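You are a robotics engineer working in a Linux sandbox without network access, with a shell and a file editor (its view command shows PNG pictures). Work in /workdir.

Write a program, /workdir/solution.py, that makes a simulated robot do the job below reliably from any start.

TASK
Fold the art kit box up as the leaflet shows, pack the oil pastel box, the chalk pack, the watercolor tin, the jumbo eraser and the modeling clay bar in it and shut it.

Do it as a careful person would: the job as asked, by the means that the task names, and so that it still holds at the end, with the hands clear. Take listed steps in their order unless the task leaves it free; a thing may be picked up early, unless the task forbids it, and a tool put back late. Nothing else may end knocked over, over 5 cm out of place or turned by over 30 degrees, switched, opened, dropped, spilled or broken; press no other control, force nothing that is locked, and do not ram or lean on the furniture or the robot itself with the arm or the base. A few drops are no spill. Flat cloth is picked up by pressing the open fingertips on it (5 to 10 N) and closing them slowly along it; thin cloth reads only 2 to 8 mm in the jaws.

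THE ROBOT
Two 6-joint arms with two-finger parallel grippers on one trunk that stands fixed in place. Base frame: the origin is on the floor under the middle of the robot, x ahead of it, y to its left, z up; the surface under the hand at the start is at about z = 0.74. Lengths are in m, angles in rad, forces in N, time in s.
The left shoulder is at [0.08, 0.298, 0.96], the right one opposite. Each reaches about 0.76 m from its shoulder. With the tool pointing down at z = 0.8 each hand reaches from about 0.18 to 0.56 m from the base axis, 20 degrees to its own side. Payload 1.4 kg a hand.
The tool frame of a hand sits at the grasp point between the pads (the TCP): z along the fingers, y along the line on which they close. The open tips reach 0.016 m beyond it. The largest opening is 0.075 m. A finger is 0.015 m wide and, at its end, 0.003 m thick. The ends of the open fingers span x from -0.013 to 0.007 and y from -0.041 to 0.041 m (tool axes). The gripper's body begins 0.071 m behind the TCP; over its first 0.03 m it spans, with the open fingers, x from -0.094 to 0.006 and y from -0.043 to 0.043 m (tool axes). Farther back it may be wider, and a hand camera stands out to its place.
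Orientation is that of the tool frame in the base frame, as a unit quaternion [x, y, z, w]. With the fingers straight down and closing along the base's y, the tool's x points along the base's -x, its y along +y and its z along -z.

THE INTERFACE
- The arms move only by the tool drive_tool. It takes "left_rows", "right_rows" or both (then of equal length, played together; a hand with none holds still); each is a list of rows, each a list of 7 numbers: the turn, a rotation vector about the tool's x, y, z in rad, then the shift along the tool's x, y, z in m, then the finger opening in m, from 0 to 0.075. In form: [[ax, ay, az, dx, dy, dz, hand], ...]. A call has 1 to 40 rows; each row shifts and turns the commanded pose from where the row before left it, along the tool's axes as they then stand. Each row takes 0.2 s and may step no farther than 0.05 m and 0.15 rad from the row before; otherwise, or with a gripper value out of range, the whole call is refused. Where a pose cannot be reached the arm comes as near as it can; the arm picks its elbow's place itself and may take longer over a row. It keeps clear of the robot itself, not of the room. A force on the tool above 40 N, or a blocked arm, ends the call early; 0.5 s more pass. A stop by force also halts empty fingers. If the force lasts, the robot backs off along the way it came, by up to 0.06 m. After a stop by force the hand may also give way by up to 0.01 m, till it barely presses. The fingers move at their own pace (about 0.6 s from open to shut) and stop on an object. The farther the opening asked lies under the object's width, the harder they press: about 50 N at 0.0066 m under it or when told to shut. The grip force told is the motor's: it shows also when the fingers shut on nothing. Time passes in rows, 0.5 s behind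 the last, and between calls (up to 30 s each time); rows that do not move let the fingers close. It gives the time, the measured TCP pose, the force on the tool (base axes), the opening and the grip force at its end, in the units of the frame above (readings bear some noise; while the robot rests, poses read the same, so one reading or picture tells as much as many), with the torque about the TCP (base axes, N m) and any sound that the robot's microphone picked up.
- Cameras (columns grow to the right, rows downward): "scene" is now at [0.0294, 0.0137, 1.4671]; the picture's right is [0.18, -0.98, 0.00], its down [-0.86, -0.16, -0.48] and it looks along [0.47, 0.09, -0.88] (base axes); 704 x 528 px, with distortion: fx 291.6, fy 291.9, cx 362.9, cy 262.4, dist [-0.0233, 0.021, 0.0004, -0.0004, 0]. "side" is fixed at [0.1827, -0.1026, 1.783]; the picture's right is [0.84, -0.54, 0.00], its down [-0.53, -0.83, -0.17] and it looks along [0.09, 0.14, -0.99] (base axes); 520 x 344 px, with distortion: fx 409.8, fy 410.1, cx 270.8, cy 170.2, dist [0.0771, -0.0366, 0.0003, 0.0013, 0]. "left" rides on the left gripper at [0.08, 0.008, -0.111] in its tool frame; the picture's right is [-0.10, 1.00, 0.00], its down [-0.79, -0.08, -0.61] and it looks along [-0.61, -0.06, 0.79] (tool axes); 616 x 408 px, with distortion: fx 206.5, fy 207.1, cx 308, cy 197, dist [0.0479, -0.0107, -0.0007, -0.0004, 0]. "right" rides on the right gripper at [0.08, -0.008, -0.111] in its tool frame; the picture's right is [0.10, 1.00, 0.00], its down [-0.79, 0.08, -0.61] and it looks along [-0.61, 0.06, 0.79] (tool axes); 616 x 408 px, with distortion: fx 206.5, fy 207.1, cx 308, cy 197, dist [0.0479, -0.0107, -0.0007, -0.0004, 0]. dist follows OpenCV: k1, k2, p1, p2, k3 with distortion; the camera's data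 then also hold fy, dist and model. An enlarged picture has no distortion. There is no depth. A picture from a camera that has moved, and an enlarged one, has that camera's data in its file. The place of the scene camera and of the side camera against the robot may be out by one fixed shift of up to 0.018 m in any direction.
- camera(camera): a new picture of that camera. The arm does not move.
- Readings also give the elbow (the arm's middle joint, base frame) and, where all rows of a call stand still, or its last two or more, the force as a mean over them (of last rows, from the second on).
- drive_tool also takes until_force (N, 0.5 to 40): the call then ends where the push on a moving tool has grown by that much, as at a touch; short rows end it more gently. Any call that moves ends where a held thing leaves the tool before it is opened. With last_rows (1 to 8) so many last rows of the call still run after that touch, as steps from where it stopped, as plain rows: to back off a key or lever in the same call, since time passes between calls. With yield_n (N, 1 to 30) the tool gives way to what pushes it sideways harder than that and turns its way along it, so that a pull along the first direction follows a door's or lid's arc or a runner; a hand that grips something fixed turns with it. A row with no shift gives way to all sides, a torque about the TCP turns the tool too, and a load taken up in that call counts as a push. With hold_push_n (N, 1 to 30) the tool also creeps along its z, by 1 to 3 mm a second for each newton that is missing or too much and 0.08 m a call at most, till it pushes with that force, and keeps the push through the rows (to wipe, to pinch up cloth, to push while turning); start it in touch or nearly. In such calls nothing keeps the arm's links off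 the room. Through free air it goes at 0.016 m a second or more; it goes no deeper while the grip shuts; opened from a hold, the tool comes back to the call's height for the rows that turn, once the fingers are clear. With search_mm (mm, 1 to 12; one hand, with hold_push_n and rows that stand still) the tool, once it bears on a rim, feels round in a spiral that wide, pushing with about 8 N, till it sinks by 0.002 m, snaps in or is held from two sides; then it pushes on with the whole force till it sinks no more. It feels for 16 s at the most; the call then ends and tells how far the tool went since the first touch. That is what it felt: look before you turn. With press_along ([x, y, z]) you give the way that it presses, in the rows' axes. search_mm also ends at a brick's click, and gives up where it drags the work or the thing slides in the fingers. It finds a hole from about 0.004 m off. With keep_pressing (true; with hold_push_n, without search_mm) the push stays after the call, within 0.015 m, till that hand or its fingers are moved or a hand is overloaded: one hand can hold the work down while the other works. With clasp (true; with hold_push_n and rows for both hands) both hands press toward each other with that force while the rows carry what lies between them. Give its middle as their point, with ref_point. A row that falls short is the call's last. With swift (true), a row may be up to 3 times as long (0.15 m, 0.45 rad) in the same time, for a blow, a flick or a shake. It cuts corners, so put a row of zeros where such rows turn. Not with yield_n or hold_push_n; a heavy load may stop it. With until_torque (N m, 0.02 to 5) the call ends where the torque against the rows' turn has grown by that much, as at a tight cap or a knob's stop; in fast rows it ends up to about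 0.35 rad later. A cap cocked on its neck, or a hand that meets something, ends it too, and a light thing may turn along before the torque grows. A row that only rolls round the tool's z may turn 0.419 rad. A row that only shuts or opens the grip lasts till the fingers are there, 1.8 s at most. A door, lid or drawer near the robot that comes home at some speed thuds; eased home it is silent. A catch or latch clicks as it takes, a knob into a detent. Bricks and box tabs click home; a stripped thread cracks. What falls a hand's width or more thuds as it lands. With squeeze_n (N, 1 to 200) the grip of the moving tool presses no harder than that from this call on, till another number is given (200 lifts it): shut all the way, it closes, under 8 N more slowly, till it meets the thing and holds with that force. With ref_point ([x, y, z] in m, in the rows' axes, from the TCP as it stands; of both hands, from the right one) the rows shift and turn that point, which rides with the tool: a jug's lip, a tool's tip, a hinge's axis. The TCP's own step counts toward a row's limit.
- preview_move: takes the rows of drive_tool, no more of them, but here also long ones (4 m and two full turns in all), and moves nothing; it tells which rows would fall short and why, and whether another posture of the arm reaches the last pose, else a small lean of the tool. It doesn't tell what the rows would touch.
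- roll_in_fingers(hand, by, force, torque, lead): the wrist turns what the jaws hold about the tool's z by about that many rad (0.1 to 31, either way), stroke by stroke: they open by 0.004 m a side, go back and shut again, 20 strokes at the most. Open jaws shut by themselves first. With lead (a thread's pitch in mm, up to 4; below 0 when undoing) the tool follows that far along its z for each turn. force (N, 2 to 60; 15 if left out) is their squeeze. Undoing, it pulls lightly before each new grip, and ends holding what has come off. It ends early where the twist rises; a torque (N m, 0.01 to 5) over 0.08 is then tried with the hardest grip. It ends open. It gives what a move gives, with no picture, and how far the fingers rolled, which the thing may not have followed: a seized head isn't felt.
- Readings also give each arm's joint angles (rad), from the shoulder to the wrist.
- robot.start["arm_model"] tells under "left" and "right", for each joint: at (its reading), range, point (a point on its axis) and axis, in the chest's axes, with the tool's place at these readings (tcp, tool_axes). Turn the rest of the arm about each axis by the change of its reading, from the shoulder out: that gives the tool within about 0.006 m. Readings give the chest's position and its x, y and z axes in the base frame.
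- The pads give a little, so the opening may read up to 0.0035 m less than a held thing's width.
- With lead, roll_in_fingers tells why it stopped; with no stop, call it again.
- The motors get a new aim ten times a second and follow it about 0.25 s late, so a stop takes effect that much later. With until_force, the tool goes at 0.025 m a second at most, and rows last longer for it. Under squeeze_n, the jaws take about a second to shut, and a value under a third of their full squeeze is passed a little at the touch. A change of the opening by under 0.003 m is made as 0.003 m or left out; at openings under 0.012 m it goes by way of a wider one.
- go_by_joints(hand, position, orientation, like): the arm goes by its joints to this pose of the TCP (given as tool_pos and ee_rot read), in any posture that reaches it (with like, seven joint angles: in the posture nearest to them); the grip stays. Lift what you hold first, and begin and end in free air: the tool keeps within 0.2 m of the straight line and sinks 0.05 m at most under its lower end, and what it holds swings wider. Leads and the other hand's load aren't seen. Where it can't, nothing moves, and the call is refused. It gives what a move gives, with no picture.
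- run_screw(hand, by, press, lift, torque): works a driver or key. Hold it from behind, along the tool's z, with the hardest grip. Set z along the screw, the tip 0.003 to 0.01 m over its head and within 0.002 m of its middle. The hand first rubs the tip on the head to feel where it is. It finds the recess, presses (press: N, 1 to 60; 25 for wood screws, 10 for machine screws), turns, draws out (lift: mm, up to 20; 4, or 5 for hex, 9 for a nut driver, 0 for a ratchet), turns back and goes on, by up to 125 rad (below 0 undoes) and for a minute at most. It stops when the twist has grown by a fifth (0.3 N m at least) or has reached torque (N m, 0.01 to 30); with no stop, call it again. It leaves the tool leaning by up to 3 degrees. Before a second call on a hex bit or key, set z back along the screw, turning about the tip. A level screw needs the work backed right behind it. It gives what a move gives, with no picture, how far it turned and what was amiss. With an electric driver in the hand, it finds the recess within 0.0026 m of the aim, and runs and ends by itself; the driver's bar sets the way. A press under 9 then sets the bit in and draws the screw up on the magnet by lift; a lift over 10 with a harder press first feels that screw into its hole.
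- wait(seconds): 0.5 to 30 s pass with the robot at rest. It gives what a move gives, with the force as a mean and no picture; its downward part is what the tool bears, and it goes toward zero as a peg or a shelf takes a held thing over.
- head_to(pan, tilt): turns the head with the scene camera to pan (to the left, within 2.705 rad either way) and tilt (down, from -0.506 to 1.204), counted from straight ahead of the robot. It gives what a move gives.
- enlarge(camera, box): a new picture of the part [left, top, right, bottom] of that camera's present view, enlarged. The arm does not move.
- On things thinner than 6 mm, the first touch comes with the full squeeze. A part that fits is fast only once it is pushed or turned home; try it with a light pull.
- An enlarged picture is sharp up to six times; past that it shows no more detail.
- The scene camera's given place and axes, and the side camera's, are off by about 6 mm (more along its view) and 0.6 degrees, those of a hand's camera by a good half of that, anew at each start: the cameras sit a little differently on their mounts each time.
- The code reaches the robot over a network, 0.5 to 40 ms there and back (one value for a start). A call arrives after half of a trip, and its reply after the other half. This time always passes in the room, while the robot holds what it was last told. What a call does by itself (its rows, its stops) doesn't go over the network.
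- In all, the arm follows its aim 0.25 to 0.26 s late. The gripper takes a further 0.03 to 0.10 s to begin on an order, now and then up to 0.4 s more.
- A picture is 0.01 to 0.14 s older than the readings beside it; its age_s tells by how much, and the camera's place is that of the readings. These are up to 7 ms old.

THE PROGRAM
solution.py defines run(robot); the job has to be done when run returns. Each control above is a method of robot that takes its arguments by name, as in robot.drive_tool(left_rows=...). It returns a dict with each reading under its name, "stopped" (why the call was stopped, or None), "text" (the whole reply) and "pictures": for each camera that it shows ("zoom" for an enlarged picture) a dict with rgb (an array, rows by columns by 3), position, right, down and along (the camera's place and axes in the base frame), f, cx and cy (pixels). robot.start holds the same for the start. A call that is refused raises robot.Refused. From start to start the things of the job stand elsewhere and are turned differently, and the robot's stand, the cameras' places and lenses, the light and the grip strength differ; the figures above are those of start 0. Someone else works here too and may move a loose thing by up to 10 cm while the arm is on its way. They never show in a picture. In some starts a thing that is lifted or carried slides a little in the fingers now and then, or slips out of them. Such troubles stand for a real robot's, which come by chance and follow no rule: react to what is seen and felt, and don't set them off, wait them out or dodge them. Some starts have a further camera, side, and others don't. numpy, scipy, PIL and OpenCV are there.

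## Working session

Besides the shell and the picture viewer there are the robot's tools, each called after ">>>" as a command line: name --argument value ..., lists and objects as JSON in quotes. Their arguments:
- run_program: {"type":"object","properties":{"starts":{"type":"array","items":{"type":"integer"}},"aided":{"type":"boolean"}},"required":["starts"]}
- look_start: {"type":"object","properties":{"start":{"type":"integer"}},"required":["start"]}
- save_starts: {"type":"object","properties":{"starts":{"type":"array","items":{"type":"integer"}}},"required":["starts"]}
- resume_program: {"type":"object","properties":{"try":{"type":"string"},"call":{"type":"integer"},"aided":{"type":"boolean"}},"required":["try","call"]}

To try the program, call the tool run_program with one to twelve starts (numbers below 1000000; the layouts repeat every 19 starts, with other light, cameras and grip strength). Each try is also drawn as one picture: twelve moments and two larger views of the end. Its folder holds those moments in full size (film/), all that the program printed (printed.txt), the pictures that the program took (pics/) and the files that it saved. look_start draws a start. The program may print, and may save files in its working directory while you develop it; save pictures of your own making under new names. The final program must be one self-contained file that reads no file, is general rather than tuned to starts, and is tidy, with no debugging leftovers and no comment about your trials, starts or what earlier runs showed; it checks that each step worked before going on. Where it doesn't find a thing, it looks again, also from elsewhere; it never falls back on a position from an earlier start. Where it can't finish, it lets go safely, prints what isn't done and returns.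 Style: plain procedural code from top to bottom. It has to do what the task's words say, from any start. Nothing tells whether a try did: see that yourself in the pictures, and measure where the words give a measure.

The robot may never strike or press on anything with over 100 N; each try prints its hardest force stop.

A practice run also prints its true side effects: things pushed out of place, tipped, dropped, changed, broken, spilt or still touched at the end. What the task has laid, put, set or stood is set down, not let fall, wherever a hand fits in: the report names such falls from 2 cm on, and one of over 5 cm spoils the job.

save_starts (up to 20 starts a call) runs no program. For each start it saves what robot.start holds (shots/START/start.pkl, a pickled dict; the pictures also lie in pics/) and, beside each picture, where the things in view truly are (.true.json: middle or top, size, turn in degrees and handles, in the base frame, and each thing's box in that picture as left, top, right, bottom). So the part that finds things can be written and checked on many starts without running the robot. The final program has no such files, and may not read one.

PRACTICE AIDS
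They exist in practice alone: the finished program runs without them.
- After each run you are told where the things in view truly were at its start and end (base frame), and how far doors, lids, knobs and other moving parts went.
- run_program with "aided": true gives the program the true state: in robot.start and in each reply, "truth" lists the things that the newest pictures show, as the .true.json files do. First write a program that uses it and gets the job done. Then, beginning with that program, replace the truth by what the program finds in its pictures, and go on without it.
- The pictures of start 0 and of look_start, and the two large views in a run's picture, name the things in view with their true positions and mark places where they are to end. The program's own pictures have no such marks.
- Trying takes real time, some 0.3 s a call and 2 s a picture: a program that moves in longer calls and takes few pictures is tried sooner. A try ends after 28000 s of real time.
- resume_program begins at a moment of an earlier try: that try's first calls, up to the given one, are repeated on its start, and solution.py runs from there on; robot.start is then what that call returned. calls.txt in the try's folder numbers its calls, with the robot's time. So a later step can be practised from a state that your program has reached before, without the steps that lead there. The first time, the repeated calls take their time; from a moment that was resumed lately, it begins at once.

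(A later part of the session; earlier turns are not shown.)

```bash
cd /workdir; cat src/e_fold.py
```

```text
# ---------------------------------------------------------------- folding

def pad(point, out, along, lean, slant, yaw=0, w=75, force=(0, 0, 0), other=(0, 0, 0)):
    """The pad of the finger on the side `out` at a point. The tool's x lies about along `along`;
    the wrist leans by `lean` toward `out` and by `slant` toward `along`."""
    out, along = swing(yaw, out, along), swing(yaw, along, -out)
    down = swing(slant, -Z, -along)
    R = axes(swing(lean, down, -out), swing(slant, along, -Z))
    return stop(point, R, w, force, np.sign(R[:, 1] @ out), other)


def press_on(hand, spot, R, force):
    """Set the shut fingers gently on a spot and lean on it."""
    spot = spot + S['floor'][hand] * Z
    move(hand, *[stop(spot + z * Z, R) for z in (9, 6.5, 4, 1.5, -1)], stop(spot, R, force=force))
    return lambda f: stop(spot, R, force=f)


def stroke(ways, spots, force, step=30, sweeps=()):
    """Of these ways (cost, hand, stops) take the best, while the other hand holds the box on one of the spots."""
    cost, hand, stops, spot, R, gap = choose(ways, spots, force, box_cloud(*[S['angles'] | a for a in ({}, *sweeps)]))
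    print('plan', round(cost, 2), hand, ints(in_box(carry(stops['near'][0]['T'], TIP))), (S['box'][:3, :3].T @ stops['near'][0]['T'][:3, [0, 2]]).T.round(2).tolist(), spot, R[:, [0, 2]].T.round(2).tolist(), round(gap, 3))
    holder = OTHER[hand]
    travel({hand: stops['near'][0], holder: stop(spot + 12 * Z, R)})
    hold = press_on(holder, spot, R, force * Z)
    if 'land' in stops:
        move(hand, *stops['land'], step=3)
    go({hand: stops['push'], holder: [hold(force * Z), hold(force)]}, step); st('push')
    for part in np.array_split(stops['fold'], S.get('parts', 1)):
        move(hand, *part, step=step); st('fold')
        if S.get('spy'): S['spy'](hand, holder)
    for _ in range(S.get('dwell', 0) // 10): call('wait', seconds=10)
    if S.get('dwell'): st('dwell')
    if 'seat' in stops:
        for p in stops['seat']:
            move(hand, p, step=8, rest=3); st('seat')
    go({hand: stops['leave'], holder: [hold(force * [0.5, 0.5, 1]), hold(force * Z)]})
    move(holder, hold(0 * Z), raised(hold(0 * Z), 10)); st('off')


def lift_ways(out, hinge, length, places, radial, tangential, top):
    """Ways to catch the edge of a flat panel with the tip of a pad and bend it up by `top` degrees."""
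    def stops(hand, along, place, slant):
        def at(angle, force=(0, 0, 0), off=0, up=0):
            point = (hinge + off) * out + place * np.cross(Z, out) + length * swing(angle, out)
            return pad(point + (up + S['floor'][hand]) * Z, out, along, 6, slant, 12 * np.sign(slant), 75, force)

        def pushing(angle, share=1):
            return at(angle, share * (min(0.2 + angle / 18, 1) * tangential * swing(angle + 90, out)
                                      - radial * swing(angle, out)))

        return dict(near=[at(0, off=9, up=12)], land=[at(0, off=9, up=-1.5)],
                    push=[at(0, -2 * Z, off=3, up=-1), at(0, -2 * Z - radial * out, up=-1)],
                    fold=[pushing(a) for a in np.linspace(0, top, 8)[1:]],
                    leave=[pushing(0.7 * top, 0.4), at(top / 2), at(top / 2, off=10)])

    return [(abs(slant - 4) / 25 + abs(place) / 100, hand, stops(hand, s * np.cross(Z, out), place, slant))
            for hand in HANDS for s in (1, -1) for place in places for slant in (8, 15, -8)]


def side_stops(hand, out, along, v, slant, now):
    """A pad catches the edge of a side wall, which stands at `now` degrees, and presses it nearly flat on the floor."""
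    edge = 52.6
    height = edge * np.sin(np.radians(now))
    depth = min(height, 12)

    def at(angle, force=(0, 0, 0), off=0, up=0, w=75):
        radius = edge - (depth + 2) * (angle > 90)
        point = (SIDE_U + off) * out + v * V + radius * swing(angle, out) - depth * (angle <= 90) * Z
        return pad(point + (up + S['floor'][hand]) * Z, out, along, 6, slant, 12 * np.sign(slant), w, force)

    def pushing(angle, radial, tangential):
        force = tangential * swing(angle + 90, out) - radial * swing(angle, out)
        return at(angle, force, up=2 * (angle > 90), w=np.interp(angle, [75, 120], [75, 34]))

    down = 2 * Z * (height <= depth)
    return dict(near=[at(now, off=9, up=12)], land=[at(now, off=9, up=-1.5)],
                push=[at(now, -down, off=3, up=-1), at(now, -down / 2 - 5 * out, up=-1)],
                fold=[pushing(a, np.clip(5 / np.tan(np.radians(a)), 1.5, 8), min(1 + (a - now) / 4, 5.3))
                      for a in np.r_[now + 8:124:12]]
                + [pushing(133, 2, 6.5), pushing(141, 3, 11), pushing(149, 3, 15)] + [pushing(156, 3, 17)] * 8,
                leave=[pushing(135, 1, 5), pushing(110, 0, 2), at(80, w=40), at(80, off=12, up=5, w=40)])


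def floor_spots(out, depths, widths=(-30, 0, 30)):
    """Spots on the box's floor, so far toward `out`; the farther, the better."""
    return [(*(d * out + w * np.cross(Z, out) + CARD * Z), (max(depths) - d) / 200 + abs(w) / 100)
            for d in depths for w in widths]


def fold_side(side):
    out, now = U if side == 'far' else -U, S['angles'][side]
    if now < 5:
        stroke(lift_ways(out, SIDE_U, 52.6, (-35, 0, 35), 9.5, 5.5, 42), floor_spots(out, (-20, 5, 30)), 5.5 * out - 18 * Z)
    else:
        stroke([(abs(slant - 4) / 25 + abs(v) / 100, hand, side_stops(hand, out, along, v, slant, now))
                for hand in HANDS for along in (V, -V) for v in (-35, 0, 35) for slant in (8, 16, 24, -8, -16)],
               floor_spots(out, (-70, -45, -20)), 3 * out - 14 * Z)


def ear_stops(out, end, along, lean, slant, roll):
    """The outer finger sweeps the ear in, the inner one takes over, and both pinch it against its wall."""
    R = axes(swing(lean, swing(slant, -Z, -along), -out), swing(roll, swing(slant, along, -Z), out))
    middle = 103 + 12 * np.tan(np.radians(lean))
    lead = 5 + 20 * np.tan(np.radians(45 - slant)) if along @ end > 0 else 6

    def at(u, v, z, w, push=0, angle=0):
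        return stop(u * out + (v + lead) * end + z * Z, R, w, push * swing(angle, -out, -end))

    return dict(near=[at(126, 126, 65, 70)], push=[at(126, 126, 20, 70), at(100, 128, 18, 60)],
                fold=[at(84, 130, 18, 56, 1), at(68, 126, 18, 46, 1.2, 25), at(56, 112, 20, 38, 1.2, 55),
                      at(50, 82, 24, 38, 1.2, 90), at(54, 112, 24, 42), at(62, 140, 24, 50), at(118, 140, 26, 66),
                      at(116, 116, 28, 70, 1, 60), at(113, 92, 32, 72, 1.5, 80),
                      at(112, 75, 32, 68, 1.5, 90), at(middle, 58, 31, 55, 1.2, 90),
                      at(middle, 48, 30, 35, 0.6, 90)] + [at(middle, 48, 30, 17)] * 3,
                leave=[at(middle, 58, 30, 55), at(111, 80, 32, 70), at(112, 102, 34, 72), at(112, 106, 78, 72)])


def fold_ear(side, which):
    out, end = U if side == 'far' else -U, V if which == 'front' else -V
    stroke([(max(5 - lean, 0) / 10 + max(lean - 5, 0) / 20 + abs(roll) / 25 + abs(tilt - (30 if s > 0 else 10)) / 20, hand,
             ear_stops(out, end, s * end, lean, s * tilt, roll))
            for hand in HANDS for s in (1, -1) for lean in (0, -8, 8, -16, 16) for tilt in (25, 15, 35, 5, -5)
            for roll in (0, -15, 15)],
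           [(*(u * out + v * end + CARD * Z), np.hypot(u, v) / 150) for u in (-50, 0) for v in (-50, -10)], -12 * Z, 15)


def inner_wall(u, front, top, inner, radius):
    """A point on the inner wall, so far from its crease."""
    return (u * U + FRONT_V * V + CARD / 2 * Z + WALL * swing(front, V) + 6.4 * swing(front + top, V)
            + radius * swing(front + top + inner, V))


def crease_stops(hand, along, u, slant):
    """A pad on the edge of the inner wall buckles the crease at the top of the front wall, which stays low."""
    now = [S['angles'][name] for name in ('front', 'top', 'inner')]
    height = inner_wall(u, *now, 50.2)[2] - CARD / 2
    depth = min(height, 12)

    def at(front, top, inner, force=(0, 0), off=0, up=0):
        past = front + top + inner > 90
        point = inner_wall(u, front, top, inner, 50.2 - depth * past) - (depth + CARD / 2) * (not past) * Z
        return pad(point + off * V + (up + S['floor'][hand]) * Z, V, along, 4, slant, 12 * np.sign(slant), 75, [0, *force])

    down = -2 * (height <= depth)
    folds = [(14, 8, 7, (-5, 1.5)), (22, 13, 12, (-7, -0.5)), (25, 28, 13, (-7, -2)), (26, 45, 13, (-5.5, -2)),
             (27, 62, 12, (-4.5, -1.5)), (27, 82, 11, (-4.2, -2)), (24, 98, 11, (-3.8, -3.2)),
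             (20, 110, 11, (-3.3, -4.3))]
    return dict(near=[at(*now, off=9, up=12)], land=[at(*now, off=9, up=-1.5)],
                push=[at(*now, (0, down), 3, -1), at(*now, (-4, down / 2), 0, -1)],
                fold=[at(*fold) for fold in folds if sum(fold[:3]) > sum(now) + 5],
                leave=[at(18, 75, 8, (-2, 0)), at(10, 48, 2, off=8), at(10, 48, 2, off=12, up=25)])


def raise_stops(hand, along, u, slant):
    """A pad against the creased top of the front wall stands that wall up."""
    now = [S['angles'][name] for name in ('front', 'top', 'inner')]
    outside = max(inner_wall(u, *now, r)[1] for r in (0, 53)) + 10

    def at(v, z, force=(0, 0, 0)):
        return pad([u, v, z + S['floor'][hand]], V, along, 5, slant, 0, 75, force)

    def pushing(angle, inward):
        _, v, z = inner_wall(u, angle, 0, 0, -6.4)
        return at(v + 1.5 + 15 / np.tan(np.radians(angle)) * (angle > 85), max(z - 17, 3), max(2 - angle / 30, 0) * Z - inward * V)

    first = max(now[0] + 8, 22)
    low = max(WALL * np.sin(np.radians(first)) - 15.5, 3)
    return dict(near=[at(outside, 45)], push=[at(outside, low), at(outside - 15, low, -V)],
                fold=[pushing(first, 5), pushing(first, 9), pushing(first, 9)]
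                + [pushing(a, np.interp(a, [40, 70], [9, 6.5])) for a in np.linspace(first, 82, 7)[1:]],
                leave=[pushing(62, 3), pushing(45, 0), at(146, 40), at(150, 100)])


def roll_stops(hand, along, u, slant):
    """The outer finger stands the front wall up and backs it; the inner one takes the inner wall over and down."""
    def at(v, z, lean, w, push=0, other=(0, 0), down=0):
        return pad([u, v, z + S['floor'][hand]], V, along, lean, slant, 0, w, [0, -push, -down], [0, *other])

    free = at(105, 27, 0, 34)
    return dict(near=[at(180, 58, 50, 54)], push=[at(180, 33, 50, 54), at(164, 33, 50, 54)],
                fold=[at(135, 32, 50, 54, 0, (-1.5, -0.3)), at(110, 31, 50, 54, 0, (-2, -1.5)),
                      at(93, 29, 51, 54, 5, (-1.5, -1.5)), at(93, 29, 41, 53, 4, (-0.5, -4)),
                      at(93, 28, 31, 52, 2.5, (0, -6.5)), at(93, 27, 18, 47, 3, (3, -8.5)),
                      at(93, 26, 3, 38, 7, (5, -8)), at(100, 25, -14, 34, 9, (7.5, -7)),
                      at(99, 25, -14, 22, 9, (8, -7)), at(94, 25, -12, 8, 1, down=8), at(94, 25, -12, 8, 1, down=8)],
                seat=[at(97, 25, -17, 12, 1, down=10), at(100, 26, -21, 15, 1, down=12), at(103, 27, -25, 18, 1, down=14), at(105, 27, -25, 22, 1, down=14), at(106, 27, -25, 26, 1, down=8)],
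                leave=[at(107, 27, -15, 32), free, raised(free, 55), raised(free, 90)])


def fold_front():
    if S['angles']['front'] + S['angles']['top'] / 2 < 3:
        stroke(lift_ways(V, FRONT_V, 109.7, (-25, 0, 25), 6, 3, 42), floor_spots(V, (-20, 5, 30)), 3 * V - 18 * Z)
    elif S['angles']['top'] < 25:
        stroke([(abs(slant - 4) / 25 + abs(u) / 60, hand, crease_stops(hand, along, u, slant))
                for hand in HANDS for along in (U, -U) for u in (-25, 0, 25) for slant in (8, 16, -8, -16)],
               floor_spots(V, (-50, -25, 0)), 3.5 * V - 18 * Z, 15)
    elif S['angles']['front'] < 30:
        stroke([(abs(slant) / 20 + abs(u) / 60, hand, raise_stops(hand, along, u, slant))
                for hand in HANDS for along in (U, -U) for u in (-25, 0, 25) for slant in (0, 10, -10, 20, -20)],
               floor_spots(V, (-60, -40, -20)), 3 * V - 18 * Z, 15)
    else:
        stroke([(abs(slant) / 20 + abs(u) / 60, hand, roll_stops(hand, along, u, slant))
                for hand in HANDS for along in (U, -U) for u in (-25, 0, 25) for slant in (0, 10, -10, 20, -20)],
               floor_spots(V, (-65, -45)), 2 * V - 18 * Z, 15)


def on_panel(name, point, **angles):
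    """Where a point (u, v) of the flat blank has gone, with these creases at other angles than now."""
    return carry(panel_frames(S['angles'] | angles)[name], [*point, CARD / 2])


def lid_stops(hand, along, u, slant, lean):
    """A pad goes under the edge of the lid's flap and stands the back wall up, and the lid with it."""
    def at(back, lid, force=0, off=0, depth=28):
        angle = back + lid
        leaning = np.interp(angle, [20, 90], [lean, 15])
        edge = on_panel('flap', (u, -361.7), back=back, lid=lid)
        point = edge - depth * swing(max(angle, 90 - leaning), -V) - (1.5 + off) * swing(leaning, V)
        point[2] = max(point[2], 10) + S['floor'][hand]
        return pad(point, -V, along, leaning, slant, 0, np.interp(back, [60, 85], [75, 45]), force * swing(angle + 90, -V))

    back, lid = S['angles']['back'], S['angles']['lid']
    return dict(near=[at(back, lid, off=22, depth=-20)], push=[at(back, lid, off=22), at(back, lid, off=5)],
                fold=[at(b, max(lid + 4, 16), 1.2) for b in np.linspace(back + 8, 91, 9)],
                leave=[at(80, lid + 4, 0.8), at(60, lid, 0.3), at(48, lid, off=15), at(48, lid, off=15, depth=-25)])


def behind_lid(u, back, lid, along_lid, off=0):
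    """A point behind the lid's outer face, so far from its hinge."""
    return on_panel('lid', (u, -144.8 - along_lid), back=back, lid=lid) - (1.5 + off) * swing(back + lid + 90, -V)


def back_stops(hand, along, u, slant, lean):
    """The shut fingers push the lid upright, go down behind it and press the back wall home."""
    def at(point, leaning=lean, push=0):
        return pad(point + S['floor'][hand] * Z, -V, along, leaning, slant, 0, 0, push * V)

    now = S['angles']['back'], S['angles']['lid']
    return dict(near=[at(behind_lid(u, *now, 240, 30))], push=[at(behind_lid(u, *now, 195, 30)), at(behind_lid(u, *now, 190, 10))],
                fold=[at(behind_lid(u, b, a, d), push=0.6) for b, a, d in ((38, 37, 190), (48, 48, 185), (52, 44, 140), (54, 42, 95))]
                + [at(np.array([u, v, z]), a, f) for v, z, a, f in ((-132, 80, 33, 1), (-135, 30, 25, 1), (-115, 33, 35, 3),
                                                                  (-100, 38, lean, 5.5))] + [at(np.array([u, -93, 40]), push=8.5)] * 25,
                leave=[at(np.array([u, v, z]), push=f) for v, z, f in ((-110, 36, 4), (-150, 36, 0), (-200, 60, 0), (-240, 130, 0))])


def carry_box(x, y, degrees):
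    """Take the box by a side wall and slide it to this place."""
    goal = pose(turn(2, np.radians(degrees)), [x, y, S['box'][2, 3]])
    shifts = [between(S['box'], goal, t) @ np.linalg.inv(S['box']) for t in np.linspace(0, 1, 6)]

    def stops(hand, side, along, v, slant):
        grip = stop([side * SIDE_U, v, 30 + S['floor'][hand]], axes(swing(slant, -Z, -along), swing(slant, along, -Z)))
        way = [dict(grip, T=shift @ grip['T']) for shift in shifts]
        return dict(near=[raised(grip, 45, 40)], take=[raised(grip, 0, 40)] + [grip] * 4, slide=way,
                    leave=[raised(way[-1], 0, 30)] * 3 + [raised(way[-1], 45, 30)])

    _, hand, way, _ = reachable([(abs(slant - 10) / 20 + abs(v) / 40, hand, stops(hand, side, along, v, slant))
                                 for hand in HANDS for side in (1, -1) for along in (V, -V) for v in (-20, 0, 20)
                                 for slant in (-10, 0, 10, 20, 30)])[0]
    print('plan carry', hand, ints(in_box(carry(way['near'][0]['T'], TIP))))
    travel({hand: way['near'][0], OTHER[hand]: parked(OTHER[hand])})
    move(hand, *way['take']); st('take')
    move(hand, *way['slide'], *way['leave'], step=15); st('left')
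    S['box'] = goal


def fold_back():
    spots = floor_spots(-V, (-55, -35, -10, 20))
    if S['angles']['back'] + S['angles']['lid'] < 8:
        stroke(lift_ways(-V, FRONT_V, 270, (-40, 0, 40), 4, 1.3, 36), spots, -2 * V - 16 * Z)
    elif S['angles']['back'] > 15:
        stroke([(abs(slant) / 20 + abs(u) / 60 + abs(45 - lean) / 10, hand, back_stops(hand, along, u, slant, lean))
                for hand in HANDS for along in (U, -U) for u in (-30, 0, 30) for slant in (0, 12, -12, 24, -24)
                for lean in (45, 38)], spots, -3 * V - 20 * Z, sweeps=[dict(back=91, lid=a) for a in (0, 22)])
    else:
        stroke([(abs(slant) / 20 + abs(u) / 100 + (50 - lean) / 20, hand, lid_stops(hand, along, u, slant, lean))
                for hand in HANDS for along in (U, -U) for u in (-40, 0, 40) for slant in (0, 12, -12, 24, -24)
                for lean in (50, 40, 30)], spots, -1.5 * V - 16 * Z, sweeps=[dict(back=91, lid=a) for a in (0, 16)])


def lid_axes(**angles):
    """The direction from the lid's hinge to its flap, and the normal of its inner face."""
    frame = panel_frames(S['angles'] | angles)['lid']
    return -frame[:3, 1], frame[:3, 2]


def wing_bend_stops(side, tilt, facing, first, last):
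    """The jaws take a wing by its top corner and turn it about its crease."""
    out, (up, inward) = U if side == 'far' else -U, lid_axes()
    root = on_panel('lid', (107 * out[0], -276 + tilt / 4))

    def at(tool, wing, w, back=0):
        along = swing(tool, out, inward)
        R = axes(-swing(tilt, up, along), facing * swing(tilt, along, -up))
        return stop(root + (27 - tilt / 15) * swing(wing, out, inward) - back * R[:, 2], R, w)

    now = S['angles'][side + ' wing']
    first = max(first, now)
    return dict(near=[at(first, now, 50, 50)], push=[at(first, now, 50), at(first, now, 50)],
                fold=[at(first, (first + now) / 2, 20)] + [at(first, first, 0)] * 3
                + [at(a, a, 0) for a in np.linspace(first, last, 9)[1:]] + [at(last, last, 0)] * 10,
                leave=[at(a, a, 0) for a in np.linspace(last, 70, 4)] + [at(70, 70, 36)] * 2 + [at(70, 70, 36, 55)])


def wing_press_stops(side, tilt, facing):
    """One finger goes behind the lid; the other pushes the wing over and presses it flat against the lid."""
    out, (up, inward) = U if side == 'far' else -U, lid_axes()
    root = on_panel('lid', (107 * out[0], -279 + tilt / 4))
    R = axes(-swing(tilt, up, out), facing * swing(tilt, out, -up))

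    def at(beyond, over, w, push=0, lift=0):
        return stop(root + (beyond + 6) * out + over * inward + lift * up, R, w, -push * out, np.sign(R[:, 1] @ inward))

    return dict(near=[at(38, 30, 52, lift=45)], push=[at(38, 30, 52), at(20, 30, 52)],
                fold=[at(0, 32, 46, 2.8), at(-14, 30, 36, 5.5), at(-24, 24, 26, 5), at(-28, 12, 12, 2)] + [at(-28, 5, 0)] * 15,
                leave=[at(-26, 25, 30), at(-10, 48, 60), at(10, 55, 70), at(25, 55, 70, lift=45)])


def flap_stops(along, u, slant, low):
    """The jaws take the flap and turn it about its crease, while the lid leans back to `low` degrees."""
    back, lid, now = (S['angles'][name] for name in ('back', 'lid', 'flap'))

    def at(flap, w, away=0):
        give = max(back + lid - low, 0) * np.clip((flap - now) / 55, 0, 1) / 2
        angles = dict(back=back - give, lid=lid - give, flap=flap)
        frame = panel_frames(S['angles'] | angles)['flap']
        R = axes(swing(slant, frame[:3, 1], -along), swing(slant, along, frame[:3, 1]))
        return stop(on_panel('flap', (u, -339), **angles) - away * R[:, 2], R, w)

    return dict(near=[at(now, 60, 50)], push=[at(now, 60), at(now, 60)],
                fold=[at(now, 0)] * 4 + [at(a, 0) for a in np.linspace(now, 118, 7)[1:]] + [at(118, 0)] * 12,
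                leave=[at(85, 0), at(58, 0), at(58, 50), at(58, 50), at(58, 50, 50)])


def wing_ways(side):
    if S['angles'][side + ' wing'] < 55:
        return [(first / 60 + (130 - last) / 20, hand, wing_bend_stops(side, tilt, facing, first, last))
                for hand in HANDS for tilt, facing in ((0, -1), (15, -1), (30, -1), (45, 1), (60, 1))
                for first in (0, 20, 40) for last in (130, 120)]
    return [(0, hand, wing_press_stops(side, tilt, facing))
            for hand in HANDS for tilt, facing in ((0, -1), (15, -1), (30, -1), (35, 1), (45, 1), (60, 1))]


def flap_ways():
    return [(abs(slant) / 20 + abs(u) / 50 - low / 40, hand, flap_stops(along, u, slant, low))
            for hand in HANDS for along in (U, -U) for u in (-40, 0, 40) for slant in (0, 15, -15) for low in (50, 35, 20)]


def fold_wing(side):
    out = U if side == 'far' else -U
    stroke(wing_ways(side), floor_spots(-V, (-10, 20, 50), (-50, 0, 50)), 2 * out * (S['angles'][side + ' wing'] >= 55) - 20 * Z, 20)


def fold_flap():
    stroke(flap_ways(), floor_spots(-V, (-50, -20, 10), (-50, 0, 50)), -12 * Z, 20)


def shut_stops(hand, along, u, slant):
    """The upper finger bears on the lid near its hinge, which keeps the back wall up; the lower one ends behind that wall."""
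    def at(back, lid, along_lid, push=0, off=0, lean=45, backing=0):
        point = behind_lid(u, back, lid, along_lid, off + 3) + S['floor'][hand] * Z
        return pad(point, V, along, -lean, slant, 0, 52, push * swing(back + lid + 90, -V), backing * V)

    back, lid = S['angles']['back'], S['angles']['lid']
    return dict(near=[at(back, lid, 235, off=25)], push=[at(back, lid, 175, off=25), at(back, lid, 170, off=5)],
                fold=[at(b, a, d, f) for b, a, d, f in ((30, 35, 165, 0.4), (48, 47, 160, 0.6), (52, 44, 100, 0.8), (58, 42, 40, 2),
                                                        (74, 44, 40, 3), (90, 48, 40, 4.2), (90, 58, 40, 5))],
                back=[at(90, 58, 40, 3, backing=2), at(90, 58, 40, 3, backing=4), at(90, 60, 40, 4, backing=7),
                      at(90, 69, 40, 6.5, lean=41, backing=7), at(90, 80, 40, 7.5, lean=36, backing=7)], down=[at(90, 90, 40, 8, lean=25)],
                leave=[at(90, 90, 40, 0, lean=25), at(90, 90, 40, off=50, lean=25)])


def tuck_stops(hand, along, u, slant):
    """A fingertip backs the front wall, then pushes the flap in behind it and presses the lid down."""
    def at(point, force=(0, 0, 0), lean=48):
        return pad(np.add(point, S['floor'][hand] * Z), V, along, lean, slant, 0, 0, force)

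    def on_flap(lid, flap, push=0, off=0):
        outward = -swing(180 + lid + flap, -V)
        point = on_panel('flap', (u, -317.5 - 28), back=90, lid=lid, flap=flap) + (3 + off) * outward
        return at(point, -push * outward)

    now = S['angles']['flap']
    return dict(near=[at([u, 115, 70])], back=[at([u, 115, 35]), at([u, 97, 35]), at([u, 95, 35], -1.5 * V)],
                over=[at([u, 140, 45]), at([u, 155, 100]), at([u, 130, 160]), on_flap(60, now, off=12)],
                fold=[on_flap(60, now + 10, 2), on_flap(60, 85, 5.5), on_flap(61, 106, 9), on_flap(70, 108, 9), on_flap(80, 108, 9)],
                off=[on_flap(80, 100, 4), at([u, 105, 72]), at([u, 105, 115], lean=30), at([u, 65, 115], lean=20)],
                press=[at([u, 65, 85], lean=20), at([u, 65, 60], -4 * Z, 20), at([u, 65, 56], -12 * Z, 20)],
                leave=[at([u, 65, 58], lean=20), at([u, 65, 120], lean=20)])


def shut():
    options = [(abs(slant) / 20 + abs(u) / 40, along, u, slant) for along in (U, -U) for u in (-20, 0, 20) for slant in (0, 12, -12, 24, -24)]
    right, left = (reachable([(cost, hand, stops(hand, *rest)) for cost, *rest in options])[0][2]
                   for hand, stops in (('right', shut_stops), ('left', tuck_stops)))
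    for w in (right, left): print('plan', ints(in_box(carry(w['fold'][0]['T'], TIP))), (S['box'][:3, :3].T @ w['fold'][0]['T'][:3, [0, 2]]).T.round(2).tolist())
    travel({'right': right['near'][0], 'left': left['near'][0]})
    go({'right': right['push'], 'left': left['back']}, 15); st('push')
    for part in (right['fold'][:4], right['fold'][4:]):
        move('right', *part, step=15, rest=2); st('lid')
    zoom('scene', (0, 0, 60), 0.22)
    move('left', *left['over']); st('over')
    for p, q in zip(left['fold'], right['back']):
        go({'left': [p], 'right': [q]}, 8, rest=2); st('tuck')
        zoom('scene', (0, 30, 70), 0.17)
    go({'left': left['off'], 'right': right['down']}, 12); st('off')
    move('left', *left['press'], step=5, rest=5); st('press')
    go({'left': left['leave'], 'right': right['leave']}, 15); st('leave')
```

```bash
cd /workdir; cat src/f_pack.py src/z_dev.py src/x7.py; cat dev/ld.py dev/o.sh
```

```text
# ---------------------------------------------------------------- packing

MAT = 5.0
# Length, width and height, the squeeze that it takes, and its place in the box (u, v, way of its length).
SUPPLIES = {
    'chalk pack': ((85, 44, 21), 12, (38, -15, U)),
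    'watercolor tin': ((100, 40, 17), 12, (36, 38, U)),
    'modeling clay bar': ((75, 28, 20), 6, (22, -62, U)),
    'oil pastel box': ((90, 50, 18), 12, (-58, -28, V)),
    'jumbo eraser': ((62, 26, 18), 6, (-56, 45, U))}


def packing_stops(hand, name, middle, length, slot, slant, lean):
    """Take a thing (its middle's place under it, the way of its length) across its width and set it on its slot."""
    (_, width, _), _, (u, v, _) = SUPPLIES[name]

    def at(foot, along, w, up=0, leaning=0, press=0):
        down = swing(leaning, swing(slant, -Z, -along), np.cross(Z, along))
        low = 5 + abs(np.sin(np.radians(leaning))) * width / 2
        return stop(foot + (low + up + S['floor'][hand]) * Z, axes(down, swing(slant, along, -Z)), w, -press * Z)

    place, wide = np.array([u, v, CARD]), min(width + 22, 75)
    over = [at(middle, length, 0, 66), at(place, slot, 0, 66)]
    q = np.linspace(*[joints_for(hand, p['T']) for p in over], 12)[1:-1]
    across = [dict(over[0], T=pose(turn(2, np.arctan2(*T[1::-1, 1]) - np.arctan2(*over[0]['T'][1::-1, 1]))
                                   @ over[0]['T'][:3, :3], [*T[:2, 3], over[0]['T'][2, 3]])) for T in tool_at(hand, q)]
    return dict(near=[at(middle, length, wide, 50, lean)], down=[at(middle, length, wide, 0, lean)],
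                grip=[at(middle, length, 0, 0, lean)], lift=[at(middle, length, 0, 15, lean), over[0]],
                across=across + over[1:], lower=[at(place, slot, 0, 8)], land=[at(place, slot, 0, -2), at(place, slot, 0, -2, press=2)],
                leave=[at(place, slot, width + 5, -1)] * 4 + [at(place, slot, width + 5, 25), at(place, slot, width + 5, 66)])


def pack(name, middle, length):
    squeeze, slot = SUPPLIES[name][1], SUPPLIES[name][2][2]
    _, hand, way, _ = reachable([(slant / 30 + abs(lean) / 4 + 2 * (hand == 'right'), hand, packing_stops(hand, name, middle, a * length, b * slot, slant, lean))
                                 for hand in HANDS for a in (1, -1) for b in (1, -1) for slant in (0, 10, 20, 28)
                                 for lean in (0, -7, 7)])[0]
    print('plan', name, hand, (S['box'][:3, :3].T @ way['land'][0]['T'][:3, [0, 2]]).T.round(2).tolist())
    travel({hand: way['near'][0], OTHER[hand]: parked(OTHER[hand])})
    move(hand, *way['down'], step=10); st('down', [hand])
    move(hand, *way['grip'], rest=7, squeeze_n=squeeze); st('grip', [hand])
    move(hand, *way['lift'], *way['across'], *way['lower'], holding=True, step=20); st('over', [hand])
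    move(hand, *way['land'], holding=True, step=3); st('land', [hand])
    move(hand, *way['leave'], step=12, squeeze_n=200)

# ================================================================ DEV ONLY
import pickle, time, copy, base64, zlib
RESUME = None
np.set_printoptions(precision=3, suppress=True, linewidth=200)
LOG = []; _out = []
def print(*a):
    _out.append(' '.join(str(x) for x in a)); open('out.txt', 'w').write('\n'.join(_out) + '\n')
NAMES = {'left side': 'far', 'right side': 'near', 'left front ear': 'far front', 'right front ear': 'near front', 'left back ear': 'far back',
         'right back ear': 'near back', 'front wall': 'front', 'wall top': 'top', 'inner wall': 'inner', 'back wall': 'back', 'lid': 'lid',
         'left lid wing': 'far wing', 'right lid wing': 'near wing', 'lid flap': 'flap'}
TRUTH = {}; TRUE = {n: 0 for n in NAMES.values()}
def note(name, r, kw):
    for t in r.get('truth') or []:
        n = t['name'].replace('art kit box ', ''); TRUTH[n] = t
        if n in NAMES and not S.get('mock'): TRUE[NAMES[n]] = t['now']
    LOG.append(dict(name=name, kw=kw, told={h: T.copy() for h, T in S.get('told', {}).items()}, r={k: v for k, v in r.items() if k != 'pictures'}))
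    odd = [l for l in r.get('text', '').split('\n') if any(w in l for w in ('sound', 'click', 'thud', 'heard', 'out of reach', 'left the tool'))]
    if odd and name != 'start': print('   !', len(LOG) - 1, [l[:150] for l in odd])
_call = call
def snapshot(): return copy.deepcopy({k: v for k, v in S.items() if k not in ('robot', 'reading', 'scene', 'side', 'spy')})
def call(name, **kw):
    LOG[-1]['S'] = snapshot(); LOG[-1]['TRUE'] = dict(TRUE)
    r = _call(name, **kw); note(name, r, kw); return r
VIEWS = []
_take_view = take_view
def take_view(camera, points):
    v = _take_view(camera, points); r = LOG[-1]['r']
    VIEWS.append(dict({k: x for k, x in v.items() if k not in ('light', 'rgb')}, png=cv2.imencode('.png', v['rgb'])[1], log=len(LOG) - 1))
    return v
def true_box():
    if 'mockbox' in S: return S['mockbox']
    t = TRUTH['art kit box']; a = [np.radians(t['yaw'] - 180)]
    T = {t['name'].replace('art kit box ', ''): t for t in LOG[-1]['r'].get('truth') or []}
    if 'right side' in T: a.append(np.arctan2(-T['right side']['axis'][0], T['right side']['axis'][1]))
    if 'front wall' in T: a.append(np.arctan2(T['front wall']['axis'][1], T['front wall']['axis'][0]))
    return pose(turn(2, np.angle(np.exp(1j * np.array(a)).sum())), [*t['centre'][:2], 0.74])
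def true_look(cam='side'):
    call('camera', camera=cam); S['box'] = true_box(); S['angles'] = dict(TRUE)
def felt(h):
    q = joints_for(h, read_pose(h)); tau = STIFFNESS * (joints_for(h, S['told'][h]) - q - LAG * S['slip'][h])
    pts, ax, T = chain(h, q); J = np.cross(ax, carry(T, S['aim'][h]['at']) - pts); W = 1 / (STIFFNESS * LAG)
    return S['box'][:3, :3].T @ np.linalg.lstsq(J * W[:, None], tau * W, rcond=None)[0]
def ints(a): return '[' + ' '.join(f'{x:.0f}' for x in a) + ']'
def st(tag, hands=HANDS):
    r = S['reading']; s = f"{len(LOG)-1} {tag}"
    for h in hands:
        d = S['aim'][h]; c = in_box(carry(d['T'], d['at']))
        if np.abs(c[:2]).max() < 380 and c[2] < 180 or len(hands) == 1:
            s += f" |{h[0]} {ints(fingertip(h))} e{ints(fingertip(h) - c)} F{ints(felt(h))} w{r[h + '_gripper_width'] * 1000:.0f}"
    T = {t['name'].replace('art kit box ', ''): t for t in LOG[-1]['r'].get('truth') or []}; b = T.get('art kit box')
    if b and hands: s += f" |box {ints(in_box(b['centre']))} {b['yaw'] - 180:.0f} {b['tilt']}"
    seen = S.setdefault('seen', {}); ch = {n: a for n, a in TRUE.items() if abs(a - seen.get(n, 0)) > 0.9}; seen.update(ch)
    print(s, ' '.join(f"{n.replace(' ', '_')}={a:.0f}" for n, a in ch.items()))
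def bp():
    P = true_box(); return f"box {P[0,3]:.3f} {P[1,3]:.3f} {np.degrees(np.arctan2(P[1,0], P[0,0])):.0f} " + ' '.join(f"{n.replace(' ', '_')}={a:.0f}" for n, a in TRUE.items() if abs(a) > 0.9)
def resync(h):
    start_from_reading(h); C = S['told'][h]
    call('go_by_joints', hand=h, position=C[:3, 3].tolist(), orientation=Rotation.from_matrix(C[:3, :3]).as_quat().tolist(), like=np.insert(joints_for(h, C), 2, 0).tolist())
def dev_begin(robot):
    note('start', robot.start, {})
    if RESUME:
        state, true = pickle.loads(zlib.decompress(base64.b64decode(RESUME))); S.update(state, robot=robot); TRUE.update(true); call('wait', seconds=0.5) if 0 else None
        S['reading'] = robot.start if 'left_tool_pos' in robot.start else robot.wait(seconds=0.5)
    else: begin(robot)
def project(p, P):
    d = np.asarray(P, float) - p['position']; z = d @ p['along']; x = d @ p['right'] / z; y = d @ p['down'] / z
    return np.stack([p['cx'] + p['f'] * x, p['cy'] + p.get('fy', p['f']) * y], -1)
def zoom(cam, P=(0, 0, 20), half=0.2):
    p = S.get(cam) if cam == 'side' or cam == 'scene' else None
    p = S[cam] = p or call('camera', camera=cam)['pictures'][cam]; P = in_room(P); u, v = project(p, P)
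    w = half * p['f'] / ((P - p['position']) @ p['along']); H, W = p['rgb'].shape[:2]; h = w * H / W
    u = np.clip(u, w, W - w); v = np.clip(v, h, H - h)
    return call('enlarge', camera=cam, box=[int(u - w), int(v - h), int(u + w), int(v + h)])
def run(robot):
    if type(robot).__name__ == 'Mock': MOCK(robot)
    dev_begin(robot)
    try: main()
    except Trouble as e: print('TROUBLE', len(LOG) - 1, e)
    except Exception:
        import traceback; print('CRASH', traceback.format_exc()[-900:])
    LOG[-1]['S'] = snapshot(); LOG[-1]['TRUE'] = dict(TRUE); pickle.dump(LOG, open('log.pkl', 'wb')); pickle.dump(VIEWS, open('views.pkl', 'wb'))
    if TRUTH: print(bp())
def MOCK(robot):
    S['mock'] = True
def assume(**k):
    if S.get('mock'): TRUE.update({n.replace('_', ' '): a for n, a in k.items()})
    S['angles'] = dict(TRUE); S['box'] = true_box()
def known(**k):
    for n, a in k.items():
        n = n.replace('_', ' ')
        if S.get('mock') or n not in {NAMES.get(t) for t in TRUTH}: TRUE[n] = a
    S['angles'] = dict(TRUE)
def peek(show=False, **k):
    S['angles'].update({n.replace('_', ' '): a for n, a in k.items()})
    travel({h: raised(parked(h), 120) for h in HANDS}); call('camera', camera='side'); call('camera', camera='scene'); st('set')
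    if show: zoom('scene', (0, -60, 90), 0.25)
    if S.get('mock'): S['mockbox'] = S['box']
    assume(**k)
def where():
    return {n.split()[-2]: ints(np.array(t['centre'][:2]) * 1000) for n, t in TRUTH.items() if n in SUPPLIES or n in ('art kit box', 'supplies mat')}
def main():
    print(where()); t0 = time.time()
    views, (x, eyes) = calibrate()
    call('camera', camera='scene'); B = true_box(); d = np.linalg.inv(B) @ S['box']
    print('t', S['reading']['time'], round(time.time() - t0), 'box err', d[:2, 3] * 1000, np.degrees(d[1, 0]).round(2), 'scene', x[3:9].round(1))
    for k in (9, 27): print(x[k:k + 6].round(1), x[k + 6:k + 12].round(2), x[k + 12:k + 18].round(1))
    print('nudges', np.abs(x[45:].reshape(-1, 6)).max(0), 'fit', [round(float(support(v, S['box'], angle_row(), e[0], 2, np.arange(len(RIM))))) for v, e in zip(views, eyes)])
    print(where())
    table_view(); take_view('scene', np.array([TRUTH[n]['centre'] for n in SUPPLIES if n in TRUTH])[:, None].repeat(2, 1).reshape(-1, 3) + np.tile([[0.05, 0.08, 0], [-0.05, -0.08, 0]], (len([n for n in SUPPLIES if n in TRUTH]), 1)))
    for hand, spots in (('right', [(-60, -60), (60, -200)]), ('left', [(-60, 60)])):
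        for u, v in spots:
            H = holds(hand, [(u, v, CARD, 0)], -5 * Z, box_cloud(S['angles']))
            if not len(H['R']): continue
            travel({hand: stop(H['spot'][0] + 20 * Z, H['R'][0]), OTHER[hand]: parked(OTHER[hand])}); take_view(hand, box_points())
            hold = press_on(hand, H['spot'][0], H['R'][0], -5 * Z); st('touch', [hand]); move(hand, hold(0 * Z), raised(hold(0 * Z), 20))
    for name in ('watercolor tin', 'jumbo eraser'):
        t = TRUTH[name]; R = axes(-Z, -U if 1 else heading(t['yaw']))
        along = heading(t['yaw']); R = max((axes(-Z, s * along) for s in (1, -1)), key=lambda R: margin(joints_for('left', pose(R, np.add(t['centre'], 0.06 * Z)))))
        p = dict(T=pose(R, np.add(t['centre'], 0.06 * Z)), w=0.06, f=np.zeros(6), at=TIP)
        if margin(joints_for('left', p['T'])) < 0.05 or trunk_gap(balls('left', joints_for('left', p['T']), 0.06)) < 0.01: continue
        travel({'left': p}); take_view('left', grid([-0.07, 0.07], [-0.07, 0.07], [0]) + t['centre'])
        move('left', raised(p, -35)); take_view('left', grid([-0.07, 0.07], [-0.07, 0.07], [0]) + t['centre'])
    for y in (0.05, 0.12, 0.2):
        out = []
        for lean, w in ((0, 0.072), (20, 0.072), (0, 0.04)):
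            R = axes(swing(lean, -Z, -U), -V); P = [pose(R, [0.30, y, 0.80])] + [pose(R, [0.26 - 0.004 * k, y, 0.765]) for k in range(32)]
            a = S['robot'].preview_move(left_rows=rows_for(P, [w] * len(P), S['told']['left']))['text']; m = re.search(r'row (\d+): ([^;)]*)', a)
            k = int(m[1]) - 1 if m else -1
            out.append((round(P[k][0, 3], 3), m[2][-12:] if m else None, round(float(trunk_gap(balls('left', joints_for('left', P[k]), w))), 3)))
        print('guard', y, out)
    travel({h: parked(h) for h in HANDS}); table_view(); print(where())
# load the src files with a start-9 calibration, for offline planning
import sys, numpy as np
exec(''.join(open(f'/workdir/src/{n}.py').read() for n in ('a_arm', 'b_box', 'c_move', 'd_see', 'e_fold', 'f_pack')))
np.set_printoptions(precision=2, suppress=True, linewidth=200)
def ints(a): return '[' + ' '.join(f'{x:.0f}' for x in a) + ']'
S['offset'] = {h: np.zeros(6) for h in HANDS}
S['sag'] = {h: np.radians([0, 0.1, 0.1, 0.5, 0, 0]) for h in HANDS}
S['floor'] = {'left': 0, 'right': 0}
def place(x, y, a): S['box'] = pose(turn(2, np.radians(a)), [x, y, 0.74])
DONE = {'far': 90, 'near': 90, 'far front': 90, 'near front': 90, 'far back': 83, 'near back': 83, 'front': 90, 'top': 82, 'inner': 98}
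S['angles'] = {n: 0 for n in PANELS} | DONE
import pickle, time, copy, glob
def load_views(d):
    V = pickle.load(open(d + '/views.pkl', 'rb'))
    for v in V:
        v['rgb'] = cv2.imdecode(v['png'], 1); v['light'] = np.log(v['rgb'].mean(2, dtype=np.float32) + 20)
    return V
def load_log(d): return pickle.load(open(d + '/log.pkl', 'rb'))
def drawn(v, box, row, eye, w=None):
    fr = frames_for(row); seen = np.flatnonzero(rim_in_sight(box, fr, eye, np.arange(len(RIM)))); sp, ways = rim_pixels(v, box, fr, eye, seen)
    c = contrast(v, sp, ways, 2); ok = in_picture(v, sp); im = cv2.resize(v['rgb'], None, fx=2, fy=2, interpolation=cv2.INTER_CUBIC)
    for p, k in zip(sp[ok], c[ok]): cv2.circle(im, (int(p[0] * 2), int(p[1] * 2)), 2, (0, 255, 0) if k > 0.3 else (255, 0, 0), -1)
    return im
sys.path.insert(0, '/workdir/dev'); from viz import montage
#!/bin/bash
cd /workdir; d=$(ls -dt runs/*|head -1); echo $d; cut -c1-${1:-230} $d/out.txt
```

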